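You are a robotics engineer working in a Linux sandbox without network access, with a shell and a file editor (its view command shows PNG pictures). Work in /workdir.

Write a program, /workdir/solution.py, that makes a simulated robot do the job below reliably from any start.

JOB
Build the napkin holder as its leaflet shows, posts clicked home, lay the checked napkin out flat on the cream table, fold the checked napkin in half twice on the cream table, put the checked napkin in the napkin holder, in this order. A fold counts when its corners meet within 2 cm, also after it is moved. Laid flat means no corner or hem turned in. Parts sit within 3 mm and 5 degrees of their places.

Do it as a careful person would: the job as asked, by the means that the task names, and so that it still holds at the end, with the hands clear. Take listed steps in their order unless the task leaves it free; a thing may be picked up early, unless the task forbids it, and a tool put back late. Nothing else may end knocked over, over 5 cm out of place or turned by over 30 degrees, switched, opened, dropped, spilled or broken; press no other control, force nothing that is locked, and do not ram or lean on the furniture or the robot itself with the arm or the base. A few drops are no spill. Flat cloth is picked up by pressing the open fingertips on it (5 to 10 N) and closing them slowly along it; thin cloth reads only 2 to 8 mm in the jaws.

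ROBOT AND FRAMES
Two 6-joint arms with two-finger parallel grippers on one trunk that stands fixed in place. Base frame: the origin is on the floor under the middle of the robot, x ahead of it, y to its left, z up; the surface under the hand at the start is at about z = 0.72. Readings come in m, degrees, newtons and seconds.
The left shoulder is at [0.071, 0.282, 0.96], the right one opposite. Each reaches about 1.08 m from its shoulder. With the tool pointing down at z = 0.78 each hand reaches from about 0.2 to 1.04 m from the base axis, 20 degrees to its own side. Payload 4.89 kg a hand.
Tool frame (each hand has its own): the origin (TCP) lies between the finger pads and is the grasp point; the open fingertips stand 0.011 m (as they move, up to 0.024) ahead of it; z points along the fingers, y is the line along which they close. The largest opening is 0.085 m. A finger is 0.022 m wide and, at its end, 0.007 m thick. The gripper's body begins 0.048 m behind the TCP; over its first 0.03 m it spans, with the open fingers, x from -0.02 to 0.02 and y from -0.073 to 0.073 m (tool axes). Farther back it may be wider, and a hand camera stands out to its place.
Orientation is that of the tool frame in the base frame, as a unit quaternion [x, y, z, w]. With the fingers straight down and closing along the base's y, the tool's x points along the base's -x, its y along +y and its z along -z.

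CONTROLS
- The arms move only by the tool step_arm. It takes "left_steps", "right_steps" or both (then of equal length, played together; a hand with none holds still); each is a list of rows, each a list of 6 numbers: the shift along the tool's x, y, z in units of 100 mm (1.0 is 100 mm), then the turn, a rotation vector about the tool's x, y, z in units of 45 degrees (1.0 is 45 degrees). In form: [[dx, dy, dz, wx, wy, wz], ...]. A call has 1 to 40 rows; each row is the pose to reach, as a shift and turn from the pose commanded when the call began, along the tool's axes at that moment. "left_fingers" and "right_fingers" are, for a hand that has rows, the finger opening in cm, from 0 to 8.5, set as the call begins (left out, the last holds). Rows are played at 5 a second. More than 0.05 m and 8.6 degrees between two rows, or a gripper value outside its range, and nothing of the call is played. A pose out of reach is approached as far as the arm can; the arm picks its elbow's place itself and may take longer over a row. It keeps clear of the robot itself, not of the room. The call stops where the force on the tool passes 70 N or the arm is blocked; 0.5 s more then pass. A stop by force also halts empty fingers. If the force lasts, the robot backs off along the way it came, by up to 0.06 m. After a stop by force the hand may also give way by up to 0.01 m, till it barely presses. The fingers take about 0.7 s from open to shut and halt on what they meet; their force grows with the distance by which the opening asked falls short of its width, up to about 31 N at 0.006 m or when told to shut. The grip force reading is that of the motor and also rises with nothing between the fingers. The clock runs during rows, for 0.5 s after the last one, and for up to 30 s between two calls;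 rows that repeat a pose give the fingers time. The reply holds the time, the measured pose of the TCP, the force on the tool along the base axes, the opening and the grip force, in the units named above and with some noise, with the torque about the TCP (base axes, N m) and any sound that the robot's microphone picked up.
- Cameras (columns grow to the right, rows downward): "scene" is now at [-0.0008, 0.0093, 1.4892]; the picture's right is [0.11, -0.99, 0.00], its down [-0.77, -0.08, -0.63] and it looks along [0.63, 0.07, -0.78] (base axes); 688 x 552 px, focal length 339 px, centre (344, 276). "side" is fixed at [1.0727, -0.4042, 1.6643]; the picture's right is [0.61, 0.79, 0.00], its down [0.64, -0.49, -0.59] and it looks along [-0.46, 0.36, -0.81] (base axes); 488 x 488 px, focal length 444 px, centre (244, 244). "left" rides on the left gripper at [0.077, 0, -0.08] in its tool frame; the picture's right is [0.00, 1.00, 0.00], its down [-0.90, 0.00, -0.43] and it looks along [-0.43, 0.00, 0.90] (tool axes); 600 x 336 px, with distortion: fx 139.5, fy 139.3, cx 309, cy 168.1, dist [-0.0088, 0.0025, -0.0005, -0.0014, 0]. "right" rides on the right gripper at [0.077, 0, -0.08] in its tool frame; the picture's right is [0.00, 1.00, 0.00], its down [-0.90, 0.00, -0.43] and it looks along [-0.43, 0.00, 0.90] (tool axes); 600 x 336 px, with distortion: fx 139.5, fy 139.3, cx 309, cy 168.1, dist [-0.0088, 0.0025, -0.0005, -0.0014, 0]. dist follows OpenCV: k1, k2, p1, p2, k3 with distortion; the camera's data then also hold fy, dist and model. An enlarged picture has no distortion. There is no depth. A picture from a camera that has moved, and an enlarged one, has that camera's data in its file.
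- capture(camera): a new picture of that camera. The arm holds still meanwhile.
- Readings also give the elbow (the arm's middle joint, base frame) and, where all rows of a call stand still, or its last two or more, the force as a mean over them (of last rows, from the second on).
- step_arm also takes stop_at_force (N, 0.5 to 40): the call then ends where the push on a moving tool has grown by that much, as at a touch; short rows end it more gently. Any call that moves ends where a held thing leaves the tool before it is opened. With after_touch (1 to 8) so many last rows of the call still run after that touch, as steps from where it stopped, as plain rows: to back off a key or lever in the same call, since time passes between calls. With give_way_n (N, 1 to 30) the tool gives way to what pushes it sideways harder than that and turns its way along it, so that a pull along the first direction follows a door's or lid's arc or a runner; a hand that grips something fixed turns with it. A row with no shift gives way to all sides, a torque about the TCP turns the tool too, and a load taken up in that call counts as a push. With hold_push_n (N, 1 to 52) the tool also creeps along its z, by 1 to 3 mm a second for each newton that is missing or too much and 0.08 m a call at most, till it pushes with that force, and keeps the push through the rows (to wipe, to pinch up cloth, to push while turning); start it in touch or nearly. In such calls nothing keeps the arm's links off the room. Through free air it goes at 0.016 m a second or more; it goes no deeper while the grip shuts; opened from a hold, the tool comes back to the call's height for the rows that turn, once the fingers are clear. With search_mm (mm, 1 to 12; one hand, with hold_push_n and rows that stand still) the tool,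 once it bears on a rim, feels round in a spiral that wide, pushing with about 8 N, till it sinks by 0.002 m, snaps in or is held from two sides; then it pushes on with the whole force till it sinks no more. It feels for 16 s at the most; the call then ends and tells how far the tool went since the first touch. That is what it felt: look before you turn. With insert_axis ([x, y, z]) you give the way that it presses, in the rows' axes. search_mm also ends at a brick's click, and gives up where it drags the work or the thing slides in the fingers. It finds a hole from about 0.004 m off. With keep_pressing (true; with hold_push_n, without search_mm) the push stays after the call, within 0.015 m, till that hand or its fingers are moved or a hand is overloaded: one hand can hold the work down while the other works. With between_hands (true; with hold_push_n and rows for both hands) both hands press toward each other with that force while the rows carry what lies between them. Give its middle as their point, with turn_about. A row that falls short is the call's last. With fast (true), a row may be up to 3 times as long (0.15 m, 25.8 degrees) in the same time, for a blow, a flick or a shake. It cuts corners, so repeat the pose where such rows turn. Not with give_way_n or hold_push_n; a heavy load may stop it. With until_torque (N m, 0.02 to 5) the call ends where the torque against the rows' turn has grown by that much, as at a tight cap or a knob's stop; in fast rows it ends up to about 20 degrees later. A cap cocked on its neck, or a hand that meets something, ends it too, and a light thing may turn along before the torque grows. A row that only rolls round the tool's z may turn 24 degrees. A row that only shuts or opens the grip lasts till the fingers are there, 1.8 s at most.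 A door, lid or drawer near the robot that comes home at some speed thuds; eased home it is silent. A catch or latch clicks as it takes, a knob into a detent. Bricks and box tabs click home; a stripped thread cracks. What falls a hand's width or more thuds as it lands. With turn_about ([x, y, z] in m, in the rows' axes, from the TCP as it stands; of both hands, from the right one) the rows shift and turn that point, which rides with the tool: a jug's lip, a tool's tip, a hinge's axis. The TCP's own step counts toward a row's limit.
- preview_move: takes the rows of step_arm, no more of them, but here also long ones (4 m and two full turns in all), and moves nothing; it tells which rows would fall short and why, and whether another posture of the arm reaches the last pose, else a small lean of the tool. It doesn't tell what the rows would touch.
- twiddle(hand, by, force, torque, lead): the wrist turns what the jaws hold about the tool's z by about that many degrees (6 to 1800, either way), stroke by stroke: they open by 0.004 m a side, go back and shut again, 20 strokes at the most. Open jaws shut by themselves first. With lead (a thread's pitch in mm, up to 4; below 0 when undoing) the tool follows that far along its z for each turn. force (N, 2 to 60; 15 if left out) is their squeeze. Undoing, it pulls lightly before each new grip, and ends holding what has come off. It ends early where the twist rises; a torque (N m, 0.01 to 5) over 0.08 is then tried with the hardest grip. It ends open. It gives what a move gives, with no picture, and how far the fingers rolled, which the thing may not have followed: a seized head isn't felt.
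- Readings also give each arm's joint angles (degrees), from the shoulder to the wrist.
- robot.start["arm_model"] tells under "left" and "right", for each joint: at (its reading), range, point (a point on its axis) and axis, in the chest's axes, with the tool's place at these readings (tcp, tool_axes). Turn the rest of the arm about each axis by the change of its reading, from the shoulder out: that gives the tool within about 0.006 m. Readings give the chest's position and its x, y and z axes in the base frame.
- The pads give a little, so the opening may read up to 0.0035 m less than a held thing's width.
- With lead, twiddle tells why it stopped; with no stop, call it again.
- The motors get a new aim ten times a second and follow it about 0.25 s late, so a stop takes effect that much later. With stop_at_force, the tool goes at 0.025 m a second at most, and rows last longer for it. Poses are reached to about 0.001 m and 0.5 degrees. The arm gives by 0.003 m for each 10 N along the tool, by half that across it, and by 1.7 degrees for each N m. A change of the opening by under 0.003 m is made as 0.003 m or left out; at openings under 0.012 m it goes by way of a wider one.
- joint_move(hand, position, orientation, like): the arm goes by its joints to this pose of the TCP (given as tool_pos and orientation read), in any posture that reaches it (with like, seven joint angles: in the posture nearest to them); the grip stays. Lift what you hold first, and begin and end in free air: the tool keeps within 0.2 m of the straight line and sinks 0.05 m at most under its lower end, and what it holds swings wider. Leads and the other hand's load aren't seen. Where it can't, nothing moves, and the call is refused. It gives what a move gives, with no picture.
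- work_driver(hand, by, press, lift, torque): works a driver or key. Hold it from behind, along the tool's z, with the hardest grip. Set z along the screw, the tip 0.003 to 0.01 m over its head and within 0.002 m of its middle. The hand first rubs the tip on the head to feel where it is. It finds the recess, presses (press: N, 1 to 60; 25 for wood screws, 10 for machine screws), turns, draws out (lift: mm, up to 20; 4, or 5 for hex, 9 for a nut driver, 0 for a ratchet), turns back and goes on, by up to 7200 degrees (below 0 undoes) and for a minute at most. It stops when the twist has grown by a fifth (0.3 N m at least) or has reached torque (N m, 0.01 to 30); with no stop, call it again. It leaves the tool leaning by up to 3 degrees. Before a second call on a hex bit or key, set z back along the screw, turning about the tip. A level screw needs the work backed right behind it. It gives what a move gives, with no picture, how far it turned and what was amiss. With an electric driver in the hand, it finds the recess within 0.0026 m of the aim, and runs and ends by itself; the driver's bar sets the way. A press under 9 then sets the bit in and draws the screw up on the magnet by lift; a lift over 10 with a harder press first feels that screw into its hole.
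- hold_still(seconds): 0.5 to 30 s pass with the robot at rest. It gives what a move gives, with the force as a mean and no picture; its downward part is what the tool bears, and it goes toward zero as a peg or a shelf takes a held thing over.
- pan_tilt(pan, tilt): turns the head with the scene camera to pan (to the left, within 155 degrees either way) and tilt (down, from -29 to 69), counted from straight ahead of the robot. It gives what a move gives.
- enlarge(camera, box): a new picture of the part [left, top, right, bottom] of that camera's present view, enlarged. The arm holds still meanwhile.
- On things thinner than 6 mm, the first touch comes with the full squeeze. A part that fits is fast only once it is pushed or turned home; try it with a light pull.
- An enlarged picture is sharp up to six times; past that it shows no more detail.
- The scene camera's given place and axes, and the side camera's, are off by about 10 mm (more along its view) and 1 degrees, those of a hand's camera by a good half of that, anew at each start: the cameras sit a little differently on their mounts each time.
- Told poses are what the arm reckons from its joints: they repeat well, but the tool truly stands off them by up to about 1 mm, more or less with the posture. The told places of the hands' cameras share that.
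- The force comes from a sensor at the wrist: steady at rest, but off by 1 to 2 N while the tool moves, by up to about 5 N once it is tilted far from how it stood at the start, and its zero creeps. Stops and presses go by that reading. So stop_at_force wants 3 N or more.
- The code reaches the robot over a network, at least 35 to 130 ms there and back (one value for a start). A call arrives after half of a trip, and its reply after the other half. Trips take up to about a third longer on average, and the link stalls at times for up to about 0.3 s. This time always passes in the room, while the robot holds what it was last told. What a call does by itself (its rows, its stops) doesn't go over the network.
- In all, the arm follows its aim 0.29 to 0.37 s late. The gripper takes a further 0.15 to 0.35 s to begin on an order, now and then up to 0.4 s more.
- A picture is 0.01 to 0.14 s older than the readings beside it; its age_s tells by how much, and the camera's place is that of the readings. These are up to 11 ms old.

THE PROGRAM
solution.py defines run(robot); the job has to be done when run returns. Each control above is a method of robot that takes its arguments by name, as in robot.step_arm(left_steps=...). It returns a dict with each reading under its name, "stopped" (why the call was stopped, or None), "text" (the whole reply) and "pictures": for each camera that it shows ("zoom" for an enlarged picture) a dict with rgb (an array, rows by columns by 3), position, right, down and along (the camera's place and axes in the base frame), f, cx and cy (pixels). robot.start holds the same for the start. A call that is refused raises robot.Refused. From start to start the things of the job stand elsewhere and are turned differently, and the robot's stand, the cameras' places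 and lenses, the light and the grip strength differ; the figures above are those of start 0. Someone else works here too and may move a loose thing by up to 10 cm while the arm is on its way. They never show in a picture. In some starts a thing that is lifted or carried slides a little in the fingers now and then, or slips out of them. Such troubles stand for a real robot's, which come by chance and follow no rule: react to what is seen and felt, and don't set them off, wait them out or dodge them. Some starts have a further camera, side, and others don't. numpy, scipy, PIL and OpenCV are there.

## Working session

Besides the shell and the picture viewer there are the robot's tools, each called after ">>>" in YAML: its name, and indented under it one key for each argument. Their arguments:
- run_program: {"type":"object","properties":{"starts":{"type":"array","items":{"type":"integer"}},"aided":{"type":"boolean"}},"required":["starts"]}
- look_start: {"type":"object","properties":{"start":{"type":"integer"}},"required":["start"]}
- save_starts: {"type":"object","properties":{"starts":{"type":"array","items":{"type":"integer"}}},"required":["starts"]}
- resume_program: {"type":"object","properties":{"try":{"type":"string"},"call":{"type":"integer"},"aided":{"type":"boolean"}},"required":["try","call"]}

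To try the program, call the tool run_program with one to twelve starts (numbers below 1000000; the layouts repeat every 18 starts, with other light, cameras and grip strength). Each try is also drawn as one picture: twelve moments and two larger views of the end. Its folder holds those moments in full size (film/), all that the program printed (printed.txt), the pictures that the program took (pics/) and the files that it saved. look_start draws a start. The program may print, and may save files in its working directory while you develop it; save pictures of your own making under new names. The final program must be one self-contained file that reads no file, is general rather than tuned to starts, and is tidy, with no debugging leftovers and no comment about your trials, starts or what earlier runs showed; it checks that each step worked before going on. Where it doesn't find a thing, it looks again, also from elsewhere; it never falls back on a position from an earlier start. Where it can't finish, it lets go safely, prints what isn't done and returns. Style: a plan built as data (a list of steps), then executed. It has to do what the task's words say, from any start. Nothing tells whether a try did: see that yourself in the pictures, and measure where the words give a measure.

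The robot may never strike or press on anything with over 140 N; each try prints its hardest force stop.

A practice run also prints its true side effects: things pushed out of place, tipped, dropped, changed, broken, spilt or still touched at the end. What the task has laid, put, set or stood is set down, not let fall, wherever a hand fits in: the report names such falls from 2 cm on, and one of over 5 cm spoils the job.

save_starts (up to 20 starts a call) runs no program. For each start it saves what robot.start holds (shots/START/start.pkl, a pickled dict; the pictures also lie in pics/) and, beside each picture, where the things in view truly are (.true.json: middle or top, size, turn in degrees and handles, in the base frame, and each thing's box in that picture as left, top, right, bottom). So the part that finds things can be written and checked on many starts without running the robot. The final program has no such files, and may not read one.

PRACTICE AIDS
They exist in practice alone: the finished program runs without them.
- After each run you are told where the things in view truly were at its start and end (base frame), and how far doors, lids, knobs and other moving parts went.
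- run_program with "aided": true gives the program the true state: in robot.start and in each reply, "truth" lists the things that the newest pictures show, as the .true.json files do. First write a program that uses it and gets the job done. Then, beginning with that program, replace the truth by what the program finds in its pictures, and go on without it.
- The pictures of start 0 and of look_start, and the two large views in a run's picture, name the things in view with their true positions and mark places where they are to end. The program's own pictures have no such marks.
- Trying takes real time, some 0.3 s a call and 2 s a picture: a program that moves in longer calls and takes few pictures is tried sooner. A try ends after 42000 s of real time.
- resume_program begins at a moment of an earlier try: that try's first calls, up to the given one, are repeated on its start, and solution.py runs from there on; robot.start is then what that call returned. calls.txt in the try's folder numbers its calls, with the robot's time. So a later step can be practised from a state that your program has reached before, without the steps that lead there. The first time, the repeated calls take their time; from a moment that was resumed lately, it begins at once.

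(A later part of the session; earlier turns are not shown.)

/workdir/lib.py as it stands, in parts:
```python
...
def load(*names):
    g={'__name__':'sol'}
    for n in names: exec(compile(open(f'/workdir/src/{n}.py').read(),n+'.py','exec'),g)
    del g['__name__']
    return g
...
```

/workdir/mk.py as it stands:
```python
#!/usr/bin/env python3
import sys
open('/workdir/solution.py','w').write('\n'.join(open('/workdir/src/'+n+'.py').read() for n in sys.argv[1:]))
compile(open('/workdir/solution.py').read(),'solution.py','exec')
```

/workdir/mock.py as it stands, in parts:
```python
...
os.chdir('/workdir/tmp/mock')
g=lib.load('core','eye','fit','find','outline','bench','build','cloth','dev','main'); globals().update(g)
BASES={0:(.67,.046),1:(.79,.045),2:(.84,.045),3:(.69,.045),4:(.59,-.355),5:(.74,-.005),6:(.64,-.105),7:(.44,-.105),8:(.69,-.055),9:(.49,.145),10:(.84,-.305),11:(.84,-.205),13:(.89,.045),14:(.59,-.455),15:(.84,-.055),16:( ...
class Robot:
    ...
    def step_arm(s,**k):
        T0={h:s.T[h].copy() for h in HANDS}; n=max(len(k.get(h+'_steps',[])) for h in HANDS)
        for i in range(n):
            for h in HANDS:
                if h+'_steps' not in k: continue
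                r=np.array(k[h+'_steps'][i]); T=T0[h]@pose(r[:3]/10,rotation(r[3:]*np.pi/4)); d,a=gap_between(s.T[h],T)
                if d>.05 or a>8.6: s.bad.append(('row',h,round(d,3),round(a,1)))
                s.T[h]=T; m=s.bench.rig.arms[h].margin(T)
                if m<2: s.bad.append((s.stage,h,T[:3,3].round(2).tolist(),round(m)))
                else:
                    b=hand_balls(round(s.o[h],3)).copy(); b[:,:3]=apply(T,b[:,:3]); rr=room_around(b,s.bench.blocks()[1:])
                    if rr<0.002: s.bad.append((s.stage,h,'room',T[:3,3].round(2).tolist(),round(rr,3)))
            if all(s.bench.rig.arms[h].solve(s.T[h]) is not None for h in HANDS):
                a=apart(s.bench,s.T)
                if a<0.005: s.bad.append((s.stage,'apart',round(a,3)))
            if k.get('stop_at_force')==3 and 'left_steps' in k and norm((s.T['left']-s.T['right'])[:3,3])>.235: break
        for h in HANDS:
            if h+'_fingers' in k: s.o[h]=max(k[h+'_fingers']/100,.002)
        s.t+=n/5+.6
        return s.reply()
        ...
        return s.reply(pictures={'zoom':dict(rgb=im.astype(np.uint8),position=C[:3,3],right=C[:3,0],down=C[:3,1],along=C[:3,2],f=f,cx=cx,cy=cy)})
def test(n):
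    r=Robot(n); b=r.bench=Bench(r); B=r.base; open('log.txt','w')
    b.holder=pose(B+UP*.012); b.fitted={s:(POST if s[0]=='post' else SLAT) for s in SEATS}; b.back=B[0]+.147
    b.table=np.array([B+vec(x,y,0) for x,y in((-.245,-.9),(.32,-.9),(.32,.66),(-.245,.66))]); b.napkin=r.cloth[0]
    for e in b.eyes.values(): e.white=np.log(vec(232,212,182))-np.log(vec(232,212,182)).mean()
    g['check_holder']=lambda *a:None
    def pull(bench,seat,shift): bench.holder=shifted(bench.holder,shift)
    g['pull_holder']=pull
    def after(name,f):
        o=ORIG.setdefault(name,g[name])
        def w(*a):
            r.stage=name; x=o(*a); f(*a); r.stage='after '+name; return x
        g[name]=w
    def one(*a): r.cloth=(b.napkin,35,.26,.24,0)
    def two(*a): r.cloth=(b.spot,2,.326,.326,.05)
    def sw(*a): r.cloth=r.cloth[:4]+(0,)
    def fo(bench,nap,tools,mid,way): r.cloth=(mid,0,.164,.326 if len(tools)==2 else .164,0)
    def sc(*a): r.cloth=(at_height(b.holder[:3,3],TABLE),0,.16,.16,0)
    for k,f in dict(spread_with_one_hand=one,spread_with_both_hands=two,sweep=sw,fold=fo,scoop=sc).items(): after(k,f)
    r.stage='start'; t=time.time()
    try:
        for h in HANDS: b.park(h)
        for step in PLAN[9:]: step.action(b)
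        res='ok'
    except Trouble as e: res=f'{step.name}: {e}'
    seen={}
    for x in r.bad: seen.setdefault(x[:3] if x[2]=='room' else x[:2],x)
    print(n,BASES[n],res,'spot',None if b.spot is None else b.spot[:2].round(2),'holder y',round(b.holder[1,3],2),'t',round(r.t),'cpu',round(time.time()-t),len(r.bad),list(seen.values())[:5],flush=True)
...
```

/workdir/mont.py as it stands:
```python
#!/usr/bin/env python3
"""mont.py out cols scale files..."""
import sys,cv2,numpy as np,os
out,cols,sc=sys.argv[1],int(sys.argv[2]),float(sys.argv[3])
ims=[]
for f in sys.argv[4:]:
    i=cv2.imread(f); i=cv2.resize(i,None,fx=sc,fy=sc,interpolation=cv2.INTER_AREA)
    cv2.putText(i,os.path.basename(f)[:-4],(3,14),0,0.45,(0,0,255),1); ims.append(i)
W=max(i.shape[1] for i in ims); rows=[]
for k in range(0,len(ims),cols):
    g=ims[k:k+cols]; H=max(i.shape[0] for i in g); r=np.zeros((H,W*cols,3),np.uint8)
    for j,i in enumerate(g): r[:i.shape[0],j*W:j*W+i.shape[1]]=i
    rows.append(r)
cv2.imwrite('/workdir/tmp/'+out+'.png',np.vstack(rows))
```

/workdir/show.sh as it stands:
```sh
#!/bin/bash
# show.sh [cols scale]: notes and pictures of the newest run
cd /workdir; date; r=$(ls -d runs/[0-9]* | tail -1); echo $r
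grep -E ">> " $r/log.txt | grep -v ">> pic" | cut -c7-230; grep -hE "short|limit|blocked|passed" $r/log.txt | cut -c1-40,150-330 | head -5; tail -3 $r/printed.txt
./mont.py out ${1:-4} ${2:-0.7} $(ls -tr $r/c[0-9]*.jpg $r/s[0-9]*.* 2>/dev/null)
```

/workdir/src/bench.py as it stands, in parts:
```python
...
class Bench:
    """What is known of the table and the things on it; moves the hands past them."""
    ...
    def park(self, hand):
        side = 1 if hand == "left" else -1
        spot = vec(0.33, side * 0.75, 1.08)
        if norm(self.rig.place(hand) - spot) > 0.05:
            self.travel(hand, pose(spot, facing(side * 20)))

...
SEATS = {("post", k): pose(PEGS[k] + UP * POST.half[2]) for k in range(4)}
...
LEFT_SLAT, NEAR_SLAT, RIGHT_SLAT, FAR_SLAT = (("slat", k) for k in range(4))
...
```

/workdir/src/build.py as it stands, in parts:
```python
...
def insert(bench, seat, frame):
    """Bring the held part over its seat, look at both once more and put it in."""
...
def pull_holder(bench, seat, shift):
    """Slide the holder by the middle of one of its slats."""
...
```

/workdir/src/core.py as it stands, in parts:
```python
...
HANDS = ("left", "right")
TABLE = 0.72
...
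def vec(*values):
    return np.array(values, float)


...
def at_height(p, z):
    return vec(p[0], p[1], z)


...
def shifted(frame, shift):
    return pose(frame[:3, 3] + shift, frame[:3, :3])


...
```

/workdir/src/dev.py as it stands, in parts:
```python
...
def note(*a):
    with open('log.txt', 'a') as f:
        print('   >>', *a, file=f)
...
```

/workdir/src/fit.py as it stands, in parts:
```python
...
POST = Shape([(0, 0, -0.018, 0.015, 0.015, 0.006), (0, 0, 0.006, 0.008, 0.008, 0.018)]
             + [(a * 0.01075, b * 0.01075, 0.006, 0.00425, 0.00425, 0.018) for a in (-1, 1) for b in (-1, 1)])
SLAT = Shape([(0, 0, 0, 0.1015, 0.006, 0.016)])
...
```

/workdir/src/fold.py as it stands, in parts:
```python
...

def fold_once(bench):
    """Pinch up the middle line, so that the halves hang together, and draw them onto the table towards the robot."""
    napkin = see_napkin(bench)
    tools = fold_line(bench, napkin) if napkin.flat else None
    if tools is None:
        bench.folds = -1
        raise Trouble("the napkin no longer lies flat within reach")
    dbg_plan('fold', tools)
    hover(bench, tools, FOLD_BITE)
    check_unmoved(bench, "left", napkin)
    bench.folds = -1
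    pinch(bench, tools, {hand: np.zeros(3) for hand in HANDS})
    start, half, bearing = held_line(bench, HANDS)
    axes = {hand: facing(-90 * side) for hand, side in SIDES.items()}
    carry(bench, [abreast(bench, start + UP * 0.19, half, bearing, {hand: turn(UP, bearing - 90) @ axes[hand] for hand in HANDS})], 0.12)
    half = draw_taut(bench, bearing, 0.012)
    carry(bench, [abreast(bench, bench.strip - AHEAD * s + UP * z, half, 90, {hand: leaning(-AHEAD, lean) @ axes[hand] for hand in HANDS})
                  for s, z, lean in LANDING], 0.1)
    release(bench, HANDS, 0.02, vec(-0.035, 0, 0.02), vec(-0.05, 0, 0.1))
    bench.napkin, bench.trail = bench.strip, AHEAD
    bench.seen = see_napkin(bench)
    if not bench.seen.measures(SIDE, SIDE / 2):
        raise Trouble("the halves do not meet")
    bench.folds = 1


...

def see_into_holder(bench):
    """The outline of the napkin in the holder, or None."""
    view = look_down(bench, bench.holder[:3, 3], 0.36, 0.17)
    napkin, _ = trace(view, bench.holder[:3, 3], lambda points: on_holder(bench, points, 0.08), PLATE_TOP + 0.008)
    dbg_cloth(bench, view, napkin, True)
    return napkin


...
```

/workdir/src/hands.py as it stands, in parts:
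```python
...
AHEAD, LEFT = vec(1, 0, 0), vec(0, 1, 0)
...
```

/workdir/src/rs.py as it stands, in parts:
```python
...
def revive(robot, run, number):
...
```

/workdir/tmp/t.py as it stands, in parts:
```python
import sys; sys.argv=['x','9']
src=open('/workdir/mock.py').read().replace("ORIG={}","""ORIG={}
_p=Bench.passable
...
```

```bash
cd /workdir && cat src/build.py
```

```text
# ---------------------------------------------------------------- looking the work over

def locate_plate(bench):
    """Search the table for the plate from high above."""
    bench.take_over("right")
    for y, tilt in ((-0.2, 10), (-0.35, 25), (0.0, 25), (-0.3, -10), (-0.6, 10), (0.1, 0)):
        bench.travel("right", pose(vec(0.5, y, 1.2), facing(0, tilt)), fingers=0.085)
        holder = find_plate(bench.eyes["right"].look())
        if holder is not None:
            known = np.eye(4) if bench.holder is None else bench.holder
            bench.holder = nearest_alike(holder, known, SYMMETRIES[POST])
            return
    raise Trouble("the base does not show")


def nearest_alike(frame, other, symmetries):
    return max((frame @ symmetry for symmetry in symmetries), key=lambda alike: np.sum(alike[:3, :3] * other[:3, :3]))


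def calibrate(bench, hand):
    """Work out how the hand's camera really sits, from several views of the plate."""
    eye, views, middle = bench.eyes[hand], [], bench.holder[:3, 3]
    out = heading(middle - bench.rig.arms[hand].root)
    for yaw, distance in ((80, 0.36), (0, 0.42), (-80, 0.36), (0, 0.27)):
        if bench.viewpoint(hand, middle, distance, out + yaw) is not None:
            views.append(bench.view(hand, area(middle, 0.17, 0.02), distance, out + yaw))
    if len(views) < 3:
        raise Trouble(f"the {hand} camera can't get near the base")

    def fit(guess):
        values, share = fit_edges(views, PLATE, lambda v: (slid(guess, v[6:]), jolted(np.eye(4), v)),
                                  [0.005] * 3 + [0.7] * 3 + [0.01, 0.01, 2],
                                  (0.02, 0.016, 0.012, 0.008, 0.005, 0.003, 0.002, 0.001, 0.001))
        note('calib', hand, len(views), values * 1000, share)
        return jolted(np.eye(4), values), slid(guess, values[6:]), share

    trim, holder, share = best_around(fit, bench.holder, 0.018)
    if share < 0.65:
        raise Trouble(f"the {hand} camera's views of the base disagree")
    eye.trim, bench.holder = trim, holder


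def get_bearings(bench):
    rig = bench.rig
    rig.follow({hand: [shifted(rig.tool(hand), UP * max(0, 1.1 - rig.place(hand)[2]))] for hand in HANDS})
    locate_plate(bench)
    bench.back = bench.holder[0, 3] + SLAB.half[0] + 0.02
    for hand in HANDS:
        calibrate(bench, hand)
    bench.view("right", area(bench.holder[:3, 3] + vec(-0.08, 0.05, 0), 0.01), 0.55)
    view = bench.eyes["right"].look()
    bench.table = find_table(view, bench.holder)
    plan = Plan(bench.holder[:3, 3], 0.7, 0.005, TABLE + 0.02)
    heap = plan.places(np.argwhere(ndimage.binary_opening(plan.draw(view, colour_maps(view)["napkin"]) > 0.5)))
    heap = heap[inside(bench.table, heap) > 0]
    if len(heap):
        bench.napkin = at_height((heap.min(0) + heap.max(0)) / 2, TABLE)
        bench.heap = block(bench.napkin, np.ptp(heap, axis=0) / 2 + (0, 0, 0.07))
    note('table', bench.table, 'heap', bench.heap and (bench.heap[0][:3, 3], bench.heap[1]))
    take_stock(bench)


def track_holder(bench, views, span=0.006, held=()):
    """Fit the holder anew in views that show enough of it; tells whether it is about where it was thought to be."""
    whole, others = holder_shape(frozenset(bench.fitted)), [(part.shape, part.frame) for part in bench.loose] + list(held)

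    def fit(guess):
        values, share = fit_edges(views, whole, lambda v: (shifted(slid(guess, v), UP * v[3]), None),
                                  (0.005, 0.005, 1.5, 0.0005), np.geomspace(span, 0.001, 5), others)
        return slid(guess, values), share

    holder, share = best_around(fit, bench.holder, span) if span > 0.01 else fit(bench.holder)
    note('holder', (holder - bench.holder)[:2, 3] * 1000, round(heading(holder[:3, 0]), 1), round(share, 2))
    dbg(views[-1], 'holder', (whole, holder), *held)
    if share > 0.55:
        bench.holder = holder
    return share > 0.55


def holder_box(bench):
    return apply(bench.holder, SLAB.corners + SIGNS * (0.02, 0.02, 0.025) + UP * 0.025)


def check_holder(bench, hand=None):
    """Look at the holder from above, and search for it if it has been moved."""
    for _ in range(2):
        view = bench.view(hand or bench.nearer_hand(bench.holder[:3, 3]), holder_box(bench), 0.36)
        if track_holder(bench, [view], 0.02):
            return view
        locate_plate(bench)
    raise Trouble("the holder does not show clearly")


@functools.cache
def holder_shape(seats):
    boxes = list(PLATE.boxes)
    for seat in seats:
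        frame, shape = SEATS[seat], POST if seat[0] == "post" else SLAT
        boxes += list(np.c_[apply(frame, shape.boxes[:, :3]), shape.boxes[:, 3:] @ np.abs(frame[:3, :3]).T])
    return Shape(boxes)


def take_stock(bench):
    """Find the holder and all loose parts anew, from as many places as it takes."""
    bench.loose = []
    check_holder(bench, "right")
    missing = {shape: 4 - list(bench.fitted.values()).count(shape) for shape in (POST, SLAT)}
    looks = [((-0.04, -0.11), 0.5), ((-0.04, -0.3), 0.36), ((-0.1, 0.1), 0.36), ((-0.14, -0.15), 0.3), ((0, 0), 0.3),
             ((0.1, -0.3), 0.3), ((-0.1, -0.5), 0.36), ((-0.05, 0.35), 0.36)]
    for k, (offset, distance) in enumerate(looks):
        middle = bench.holder[:3, 3] + vec(*offset, 0)
        hand = "right" if bench.viewpoint("right", middle, distance) is not None else "left"
        view = bench.view(hand, middle + SIGNS * (0.46 * distance, 0.7 * distance, 0), distance)
        for shape in (SLAT, POST):
            if missing[shape]:
                for frame, share in find_parts(view, shape, bench.supports(middle, 0.8 * distance, 0.004), missing[shape], bench.things()):
                    if share > 0.55 or k >= 4:
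                        bench.loose.append(Part(shape, frame))
                        missing[shape] -= 1
        dbg(view, 'stock', *bench.things())
        if not any(missing.values()):
            break
    bench.back = max([bench.back] + [apply(part.frame, part.shape.corners)[:, 0].max() + 0.02 for part in bench.loose])
    note('stock', k, [(p.place.round(3).tolist()) for p in bench.loose])


# ---------------------------------------------------------------- handling the parts

def gap_between(first, second):
    """Distance and angle between two frames."""
    return norm((first - second)[:3, 3]), np.degrees(Rotation.from_matrix(first[:3, :3].T @ second[:3, :3]).magnitude())


def sight_part(bench, view, part):
    """The part's frame in a close view, if it is about where it was."""
    shape, others = part.shape, bench.things(skip=part)
    found = find_parts(view, shape, bench.supports(part.place, 0.03, 0.002), 1, others)
    found += [fit_flat([view], shape, guess, others=others) for guess in (part.frame, part.frame @ END_FOR_END)]
    frame, share = max(found, key=lambda fit: fit[1])
    note('sight', [round(f[1], 2) for f in found])
    dbg(view, 'pick', (shape, frame))
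    if share < 0.55:
        raise Trouble("the part is no longer where it was")
    return frame


def close_on(bench, hand, grip, tool):
    """Lower the open fingers to that pose and shut them."""
    rig = bench.rig
    rig.move(hand, shifted(tool, UP * 0.04), fingers=grip.width + PLAY, rest=3)
    if rig.move(hand, tool, speed=0.06, stop_at_force=8)["stopped"]:
        rig.nudge(hand, UP * 0.06)
        raise Trouble("the fingers met something on their way to the part")
    rig.stay(hand, fingers=0)
    if not gripping(rig, hand, grip):
        let_go(bench, hand, grip)
        raise Trouble("the fingers did not shut on the part")


def gripping(rig, hand, grip):
    return grip.width - 0.005 < rig.opening(hand) < grip.width + 0.003


def let_go(bench, hand, grip):
    bench.rig.stay(hand, 3, fingers=grip.width + PLAY)
    bench.load = None
    bench.rig.nudge(hand, UP * 0.06, speed=0.12)


def pick(bench, part, hand, grip, tool):
    """Look at the part once more and take it, unless it lies so differently that the grip has to be chosen anew."""
    bench.take_over(hand)
    bench.travel(hand, backed(tool, part.shape), fingers=0.085)
    view = bench.eyes[hand].look(apply(part.frame, part.shape.corners + SIGNS * 0.018))
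    expected = tool @ np.linalg.inv(grip.frame)
    part.frame = nearest_alike(sight_part(bench, view, part), expected, SYMMETRIES[part.shape])
    distance, angle = gap_between(part.frame, expected)
    note('pick', hand, round(distance * 1000, 1), round(angle, 1))
    if distance > 0.008 or angle > 8:
        return False
    close_on(bench, hand, grip, part.frame @ grip.frame)
    place = apply(np.linalg.inv(bench.rig.tool(hand)), part.place)
    bench.load = Load(part, hand, grip, pose(place * (1, 0, 1), grip.frame[:3, :3].T))
    bench.loose.remove(part)
    bench.rig.nudge(hand, UP * 0.06, speed=0.12)
    check_load(bench)
    return True


def check_load(bench):
    """Make sure that the part is still in the fingers, and measure how it sits there."""
    load, tool = bench.load, bench.rig.tool(bench.load.hand)
    if not gripping(bench.rig, load.hand, load.grip):
        raise Trouble("the part has slipped in or out of the fingers")
    view = bench.eyes[load.hand].look(apply(tool @ load.frame, load.shape.corners + SIGNS * 0.012))

    # A slat is seen along its length, which tells no more than its place across the fingers.
    leeway = (0.003, 0.001, 0.003, 0.3, 2, 0.3) if load.shape is POST else (1e-5, 0.001, 1e-5, 0.01, 0.01, 0.3)

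    def fit(x, z, angle):
        def placed(values):
            return (pose(load.frame[:3, 3] + (x, 0, z) + values[:3], rotation(np.radians(values[3:] + (0, angle, 0))))
                    @ pose((0, 0, 0), load.frame[:3, :3]))
        values, share = fit_edges([view], load.shape, lambda v: (tool @ placed(v), None), leeway,
                                  (0.003, 0.002, 0.001, 0.0006))
        return share, placed(values)

    share, frame = fit(0, 0, 0)
    if share < 0.65 and load.shape is POST:
        shifts = itertools.product((-0.006, 0, 0.006), (-0.003, 0.003, 0.009), (-16, -8, 0, 8, 16))
        share, frame = max([(share + 0.1, frame)] + [fit(*shift) for shift in shifts], key=lambda option: option[0])
    note('held', (frame - load.frame)[:3, 3] * 1000, np.degrees(Rotation.from_matrix(frame[:3, :3] @ load.frame[:3, :3].T).as_rotvec()), round(share, 2))
    dbg(view, 'held', (load.shape, tool @ frame))
    if share > 0.45:
        load.frame = frame
    return tool @ load.frame


def set_down(bench, frame):
    rig, load = bench.rig, bench.load
    bench.travel(load.hand, shifted(load.tool(frame), UP * 0.03), speed=0.2)
    check_load(bench)
    rig.move(load.hand, shifted(load.tool(frame), UP * 0.01), speed=0.1)
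    rig.move(load.hand, shifted(load.tool(frame), -UP * 0.012), speed=0.02, stop_at_force=4)
    let_go(bench, load.hand, load.grip)
    bench.loose.append(Part(load.shape, frame))


def enter_post(bench, seat, seated):
    """Lower the post onto its peg, feeling round for it if need be; tells whether it has sunk in."""
    rig, load, snaps = bench.rig, bench.load, bench.rig.snaps
    rig.move(load.hand, shifted(seated, UP * 0.013), speed=0.05)
    rig.move(load.hand, shifted(seated, -UP * 0.003), speed=0.02, stop_at_force=5)
    note('touch', (rig.tool(load.hand) - seated)[:3, 3] * 1000)
    if rig.place(load.hand)[2] > seated[2, 3] + 0.005:
        rig.stay(load.hand, 5, hold_push_n=12, search_mm=4, insert_axis=(-seated[2, :3]).tolist())
        note('search', (rig.tool(load.hand) - seated)[:3, 3] * 1000)
    rig.nudge(load.hand, -UP * 0.01, speed=0.015, stop_at_force=10)
    if rig.snaps > snaps:
        bench.clicked.add(seat)
    elif check_load(bench)[2, 3] > PLATE_TOP + POST.half[2] + 0.005:
        rig.nudge(load.hand, UP * 0.02, speed=0.06)
        return False
    return True


def enter_slat(bench, seat, seated):
    """Dip one lower corner of the slat into its groove, slide it to the groove's back and side by feel,
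    straighten it and lower it; tells whether it is to stay there."""
    rig, hand, frame = bench.rig, bench.load.hand, bench.holder @ SEATS[seat]
    along, across, corner = frame[:3, 0], frame[:3, 1], SLAT.half * (1, -1, -1)
    lever = apply(np.linalg.inv(seated) @ frame, corner)

    def swung(tool, axis, degrees, shift=0.0):
        pivot = apply(tool, lever)
        return pose(pivot + shift, turn(axis, degrees)) @ shifted(tool, -pivot)

    def feel(shift):
        stopped = rig.nudge(hand, shift, speed=0.008, stop_at_force=4)["stopped"]
        note('feel', bool(stopped), (apply(np.linalg.inv(frame) @ rig.tool(hand), lever) - corner) * 1000)

    ready = swung(swung(seated, along, 12), across, 1.5, UP * 0.04 + 0.0025 * (across - along))
    rig.move(hand, ready, speed=0.05, rest=1)
    rig.move(hand, shifted(ready, -UP * 0.007), speed=0.01, stop_at_force=4)
    feel(along * 0.006)
    rig.move(hand, swung(rig.tool(hand), across, -1.5, -along * 0.0003), speed=0.01)
    feel(-across * 0.007)
    tool = rig.tool(hand)
    rig.move(hand, *[swung(tool, along, -3 * k, (across * 0.0001 - UP * 0.001) * k) for k in range(1, 5)], speed=0.01)
    note('upright', rig.force(hand))
    rig.nudge(hand, -UP * 0.04, speed=0.02, stop_at_force=6)
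    note('down', (apply(np.linalg.inv(frame) @ rig.tool(hand), lever) - corner) * 1000)
    # A slat that resists being drawn out again is wedged in both grooves, and pressing its ends frees it.
    return rig.place(hand)[2] < seated[2, 3] + 0.006 or bool(rig.nudge(hand, UP * 0.05, stop_at_force=7)["stopped"])


def insert(bench, seat, frame):
    """Bring the held part over its seat, look at both once more and put it in."""
    rig, load, hand = bench.rig, bench.load, bench.load.hand
    relative = np.linalg.inv(bench.holder) @ frame
    entry, enter, tries = (0.017, enter_post, 3) if load.shape is POST else (0.05, enter_slat, 1)
    for _ in range(tries):
        bench.travel(hand, shifted(load.tool(bench.holder @ relative), UP * (entry + 0.06)), speed=0.2)
        held = [(load.shape, check_load(bench))]
        views = [bench.eyes[hand].look(holder_box(bench))]
        if not track_holder(bench, views, held=held):
            raise Trouble("the holder is no longer where it was")
        rig.move(hand, shifted(load.tool(bench.holder @ relative), UP * entry), speed=0.1, rest=1)
        held.append((load.shape, check_load(bench)))
        views.append(bench.eyes[hand].look(apply(bench.holder @ SEATS[seat], load.shape.corners + SIGNS * 0.03 - UP * 0.02)))
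        track_holder(bench, views, 0.002, held)
        if enter(bench, seat, load.tool(bench.holder @ relative)):
            bench.fitted[seat] = load.shape
            return let_go(bench, hand, load.grip)
    raise Trouble("the part does not go in")


def press(bench, top, forces, enough):
    """Press on a place with shut fingertips, force by force, till it clicks or is low enough; tells its height."""
    rig, blocks = bench.rig, bench.blocks()
    for tilt, hand in itertools.product((0, 15, 30, 45), sorted(HANDS, key=lambda h: norm(rig.place(h) - top))):
        axes = facing(heading(top - rig.arms[hand].root), tilt)
        tool = pose(top + UP * 0.011 * np.sin(np.radians(tilt)) - axes[:, 2] * TIP, axes)
        if bench.room(hand, shifted(tool, UP * 0.02), 0, blocks) > 0 and rig.arms[hand].margin(shifted(tool, UP * 0.06)) > 8:
            break
    else:
        raise Trouble("no hand reaches the part")
    bench.take_over(hand)
    bench.travel(hand, shifted(tool, UP * 0.035), fingers=0)
    snaps = rig.snaps
    for force in forces:
        rig.move(hand, shifted(tool, -UP * 0.004 * (1 + force / 3)), speed=0.02 if force == 5 else 0.01, stop_at_force=force)
        height = rig.place(hand)[2] - tool[2, 3]
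        note('press', round(height * 1000, 1))
        if rig.snaps > snaps or height < enough:
            break
    rig.nudge(hand, UP * 0.04, speed=0.12)
    return height


def press_home(bench, seat):
    """Press a post till it clicks, or a slat at both ends; the fingertips' height tells whether it is home."""
    if seat in bench.clicked:
        return
    shape, snaps = bench.fitted[seat], bench.rig.snaps
    spots = apply(bench.holder @ SEATS[seat], [(x, 0, shape.half[2]) for x in ((0,) if shape is POST else (0.075, -0.075))])
    if shape is POST:
        heights = [press(bench, spots[0], (5, 25, 35), -0.005)]
    else:
        heights = [press(bench, spot, (5,), 0) for spot in spots]
        for _ in range(4):
            if max(heights) > 0.001:
                high = int(np.argmax(heights))
                heights[high] = press(bench, spots[high], (5, 15, 25), max(0.001, min(heights) - 0.004))
    if min(heights) < -0.005:
        del bench.fitted[seat]
        raise Trouble("the part is not in its seat")
    if shape is POST and bench.rig.snaps > snaps:
        bench.clicked.add(seat)
    elif max(heights) > (0.0007 if shape is POST else 0.002):
        raise Trouble("the part does not go home")


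def pull_holder(bench, seat, shift):
    """Slide the holder by the middle of one of its slats."""
    check_holder(bench)
    frame = bench.holder @ SEATS[seat]
    blocks = bench.fixtures()
    cost, hand, grip, tool, _ = best_leg(*[{key: hold for key, hold in holds(bench, SLAT, place, blocks).items() if key[1].centred}
                                           for place in (frame, shifted(frame, shift))])
    if cost == np.inf:
        raise Trouble("no hand reaches the holder's side")
    bench.take_over(hand)
    bench.travel(hand, shifted(tool, UP * 0.06), fingers=grip.width + PLAY)
    close_on(bench, hand, grip, tool)
    start = bench.rig.place(hand)
    bench.rig.nudge(hand, shift, speed=0.06)
    bench.holder = shifted(bench.holder, at_height(bench.rig.place(hand) - start, 0))
    let_go(bench, hand, grip)
    check_holder(bench)
    press_home(bench, seat)


def fit_part(bench, seat):
    """Carry a part to the seat, with new grips on the way if need be, and press it home."""
    shape = POST if seat[0] == "post" else SLAT
    for _ in range(7):
        if seat in bench.fitted:
            return press_home(bench, seat)
        goal = bench.holder @ SEATS[seat]
        ease = min((cost for cost, _ in holds(bench, shape, goal, bench.blocks()).values()), default=np.inf)
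        leeway = inside(bench.table, apply(bench.holder, SLAB.corners)).min() - 0.02
        if ease > 1.2 and NEAR_SLAT in bench.fitted and leeway > 0.03:
            pull_holder(bench, NEAR_SLAT, -bench.holder[:3, 0] * min(leeway, 0.15))
            continue
        options = [(route(bench, part, goal), part) for part in bench.loose if part.shape is shape]
        if min((option[0][0] for option in options), default=np.inf) == np.inf:
            raise Trouble("no part is in sight that a hand could bring there")
        (cost, (_, hand, grip, here, there), last), part = min(
            options, key=lambda option: option[0][0] + 8 * option[1].place[0] * (shape is SLAT))
        note('leg', seat, round(cost, 1), last, hand, [(round(np.degrees(np.arccos(-T[2, 2]))), round(swing_and_yaw(T[:3, :3])[1])) for T in (here, there)])
        if pick(bench, part, hand, grip, here):
            frame = there @ np.linalg.inv(grip.frame)
            insert(bench, seat, frame) if last else set_down(bench, frame)
    raise Trouble("the part does not get there")


def put_back(bench):
    """Free the hand: a part that it still holds goes back to where it was taken."""
    load = bench.load
    if load is not None and bench.rig.opening(load.hand) > 0.005:
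        bench.travel(load.hand, shifted(load.tool(load.origin), UP * 0.04), speed=0.15)
        bench.rig.nudge(load.hand, -UP * 0.06, speed=0.02, stop_at_force=4)
        let_go(bench, load.hand, load.grip)
    bench.load = None


def sort_out_parts(bench):
    put_back(bench)
    take_stock(bench)
```

```bash
cd /workdir && cat > src/e27.py <<'EOF'
def run(robot):
    bench = revive(robot, '032_start28', 74)
    pull_holder(bench, RIGHT_SLAT, -LEFT * 0.35)
    bench.strip = vec(0.705, -0.2, TABLE)
    for step in (fold_once, fold_again, put_away):
        try:
            step(bench)
        except Trouble as t:
            note('TROUBLE', step.__name__, t)
            if step is fold_again and bench.seen is not None and bench.seen.share < 0.36:
                continue
            return
EOF
cat > tmp/m27.py <<'EOF'
import sys,os,pickle,time,traceback
sys.path.insert(0,'/workdir'); import lib
src=open('/workdir/mock.py').read().split('def test(n)')[0].replace("'cloth','dev','main'","'hands','fold','dev'")
exec(src)
g['DETAIL']=False
n=10
r=Robot(n); b=r.bench=Bench(r); B=r.base; open('log.txt','w')
s=pickle.load(open('/workdir/runs/032_start28/d074_state.pk','rb'))
print(s['holder'][:3,3], s['middle'], s['back'], s['spot'], s['table'])
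b.holder=shifted(s['holder'],-LEFT*.35); b.fitted={k:(POST if k[0]=='post' else SLAT) for k in SEATS}; b.back,b.back_end=s['back']; b.table=s['table']; b.spot=s['spot']; b.napkin=at_height(s['middle'],TABLE)
for e in b.eyes.values(): e.white=np.log(vec(232,212,182))-np.log(vec(232,212,182)).mean()
g['check_holder']=lambda *a:None
def pull(bench,seat,shift): bench.holder=shifted(bench.holder,shift)
g['pull_holder']=pull
r.cloth=(b.napkin,3,.333,.333,0); r.stage='x'
o=g['see_napkin']
def see(bench):
    f=sys._getframe(1).f_code.co_name
    if bench.folds<0: r.cloth=(bench.napkin,1,.168,.333 if f=='fold_once' else .168,0)
    return o(bench)
g['see_napkin']=see
o2=g['see_into_holder']
def see2(bench):
    r.cloth=(at_height(bench.holder[:3,3],TABLE),0,.165,.165,0); return o2(bench)
g['see_into_holder']=see2
b.strip=vec(.705,float(sys.argv[1]),TABLE)
for h in HANDS: b.park(h)
for st in (fold_once,fold_again,put_away):
    r.stage=st.__name__; t=time.time(); st(b); print(st.__name__, r.t, time.time()-t)
print(r.bad[:10]); os.system("grep '>>' log.txt")
EOF
python3 tmp/m27.py -0.2
```

```text
   >> cloth 1 #4 a=0.999 box=0.332x0.331 gap=0.005 sq=1  
   >> fold [('l', [0.799, 0.126], -87, 0), ('r', [0.813, -0.144], 93, 0)]
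   >> unmoved 0 48
   >> pinch [(0.002, 0), (0.002, 0)]
   >> span 0.271 0.279
   >> cloth 2 #22 a=0.504 box=0.330x0.167  
   >> turnover 0.84 right [[0.62, -0.0387], [0.6274, -0.3644], [0.7879, -0.3612], [0.7825, -0.0375]]
   >> unmoved 0 48
   >> pinch [(0.002, 0)]
   >> cloth 3 #46 a=0.254 box=0.167x0.167  
   >> stowing 0.9 right -1 [-0.0173  0.9999  0.    ] -1 [0. 0. 0.]
   >> unmoved 0 56
   >> cloth 4 #58 a=0.258 box=0.168x0.168  
[ 0.8389 -0.3883  0.732 ] [ 0.8002 -0.0093  0.723 ] (np.float64(0.9931699230083826), np.float64(-0.5852812174336647)) [0.7699 0.0147 0.72  ] [[ 0.5852 -1.2049  0.72  ]
 [ 1.1552 -1.2049  0.72  ]
 [ 1.1552  0.3601  0.72  ]
 [ 0.5852  0.3601  0.72  ]]
fold_once 48.79999999999999 1.0345680713653564
fold_again 110.80000000000003 0.5563900470733643
put_away 141.00000000000003 0.5906245708465576
[('fold_again', 'apart', np.float64(-0.002)), ('fold_again', 'apart', np.float64(0.0)), ('fold_again', 'apart', np.float64(0.005)), ('fold_again', 'apart', np.float64(0.001)), ('fold_again', 'apart', np.float64(-0.005)), ('fold_again', 'apart', np.float64(-0.007)), ('fold_again', 'apart', np.float64(-0.007)), ('fold_again', 'apart', np.float64(-0.007)), ('fold_again', 'apart', np.float64(-0.007)), ('fold_again', 'apart', np.float64(-0.005))]
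```

```bash
cd /workdir && sed -i 's/a=apart(s.bench,s.T)$/a=apart(s.bench,s.T,[round(s.o[h],3) for h in HANDS])/' mock.py && python3 tmp/m27.py -0.2 | tail -1; ./mk.py core eye fit find outline bench build hands fold dev rs e27 && echo ok
```

```text
[]
ok
```

>>> resume_program:
  try: "032_start28"
  call: 514
  aided: true

```text
start 28: the program ran to its end; ended at 1304 s after 85 calls; force stops 0; side effects: none; picture: runs/053_start28/film.png
truly, at the start (base frame, m): oak slat middle [0.68, -0.293, 0.736], turned -88.0 degrees; oak slat middle [0.626, -0.261, 0.736], turned -96.0 degrees; oak slat middle [0.819, -0.468, 0.736], turned -6.0 degrees; oak slat middle [0.829, -0.65, 0.736], turned -43.0 degrees; grooved post middle [0.691, -0.556, 0.735], turned -12.0 degrees; grooved post middle [0.809, -0.534, 0.735], turned -86.0 degrees; grooved post middle [0.64, -0.457, 0.735], turned 176.0 degrees; grooved post middle [0.655, -0.703, 0.735], turned 157.0 degrees; checked napkin middle [0.83, 0.104, 0.741], its own corners [[0.788, 0.104, 0.735], [0.884, 0.021, 0.722], [0.775, 0.104, 0.765], [0.743, 0.212, 0.721]], 16% lying open; cream table top [0.935, -0.62, 0.72], turned -90.0 degrees; napkin holder top [0.84, -0.305, 0.732], turned -90.0 degrees
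truly, at the end (base frame, m): oak slat middle [0.84, -0.843, 0.76], turned 2.0 degrees; oak slat middle [0.834, -0.623, 0.76], turned 2.0 degrees; oak slat middle [0.947, -0.728, 0.76], turned -88.0 degrees; oak slat middle [0.727, -0.735, 0.76], turned -89.0 degrees; grooved post middle [0.73, -0.845, 0.756], turned -88.0 degrees; grooved post middle [0.95, -0.839, 0.756], turned -179.0 degrees; grooved post middle [0.944, -0.619, 0.756], turned -178.0 degrees; grooved post middle [0.724, -0.625, 0.756], turned 90.0 degrees; checked napkin middle [0.822, -0.671, 0.751], its own corners [[0.725, -0.554, 0.721], [0.867, -0.64, 0.733], [0.926, -0.666, 0.733], [0.886, -0.55, 0.721]], 34% lying open; cream table top [0.935, -0.62, 0.72], turned -90.0 degrees; napkin holder top [0.837, -0.732, 0.732], turned -88.0 degrees; napkin holder middle [0.837, -0.732, 0.73], turned -88.0 degrees; napkin holder leaflet middle [1.095, -0.474, 0.853], turned -93.0 degrees
```

```bash
cd /workdir && ./show.sh 4 0.8
```

```text
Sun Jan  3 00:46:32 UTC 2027
runs/053_start28
holder [-0.8905  0.3012] 1.0 0.93
holder [-1.464   0.8122] 1.9 0.92
press -0.2
press -0.4
cloth 3 #20 a=1.016 box=0.338x0.338 gap=0.005 sq=1 open=0.97 top=0.738  d=[323, 326, 329, 329, 469, 456] z=[9, 18, 1, 1]
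fold [('l', [0.8, 0.127], -87, 0), ('r', [0.812, -0.143], 93, 0)]
unmoved 0 48
pinch [(0.0019, 28.2), (0.0019, 21.8)]
span 0.271 0.28
cloth 4 #38 a=0.488 box=0.338x0.164 open=0.48 top=0.742  d=[28, 320, 4, 333, 337, 316] z=[3, 1, 5, 5]
turnover 0.62 right [[0.6372, -0.0359], [0.6332, -0.3651], [0.7918, -0.3641], [0.7888, -0.0319]]
unmoved 3 46
pinch [(0.0099, 27.1)]
under o 0.0803 [[791, -41, 4], [770, -58, 1], [768, -371, 16], [771, -369, 13]] d [27, 313, 5, 329, 331, 311] tool []
narrow o 0.0067 [[789, -40, 4], [768, -58, 1], [770, -370, 15], [781, -367, 4]] d [28, 312, 16, 327, 331, 309] tool []
shut o 0.0024 [[786, -38, 4], [766, -56, 1], [818, -327, 15], [806, -360, 37]] d [27, 276, 41, 324, 291, 309] tool [[-37, -8, 22], [-20, -9, -16]]
down o 0.0024 [[786, -37, 7], [766, -55, 0], [804, -74, 14], [790, -53, 50]] d [28, 45, 44, 46, 42, 55] tool [[-13, 30, 12], [4, 17, 29], [-36, -2, 24], [-19, -5, -16]]
cloth 5 #66 a=0.271 box=0.185x0.182 open=0.26 top=0.741  d=[27, 47, 32, 20, 31, 47] z=[1, 0, 13, 8]
holder [-0.2317  0.3562] 1.9 0.92
stowing 0.8 right -1 [ 0.0326 -0.9995  0.    ] 1 [0. 0. 0.]
unmoved 1 47
scooped o 0.0016 [[784, -27, 1], [765, -46, 0], [810, -38, 12], [795, -12, 8]] d [27, 47, 30, 20, 30, 46] tool []
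hang o 0.0016 [[669, -46, 5], [737, -145, 82], [791, -116, 104], [775, -54, 8]] d [143, 65, 115, 106, 172, 123] tool []
in o 0.0016 [[726, -553, 1], [867, -640, 13], [925, -667, 13], [886, -550, 1]] d [166, 64, 124, 160, 230, 93] tool []
cloth 7 #83 a=0.349 box=0.286x0.191 open=0.34 top=0.789  d=[166, 64, 123, 161, 230, 93] z=[1, 13, 13, 1]
TROUBLE put_away the napkin does not lie in the holder
```

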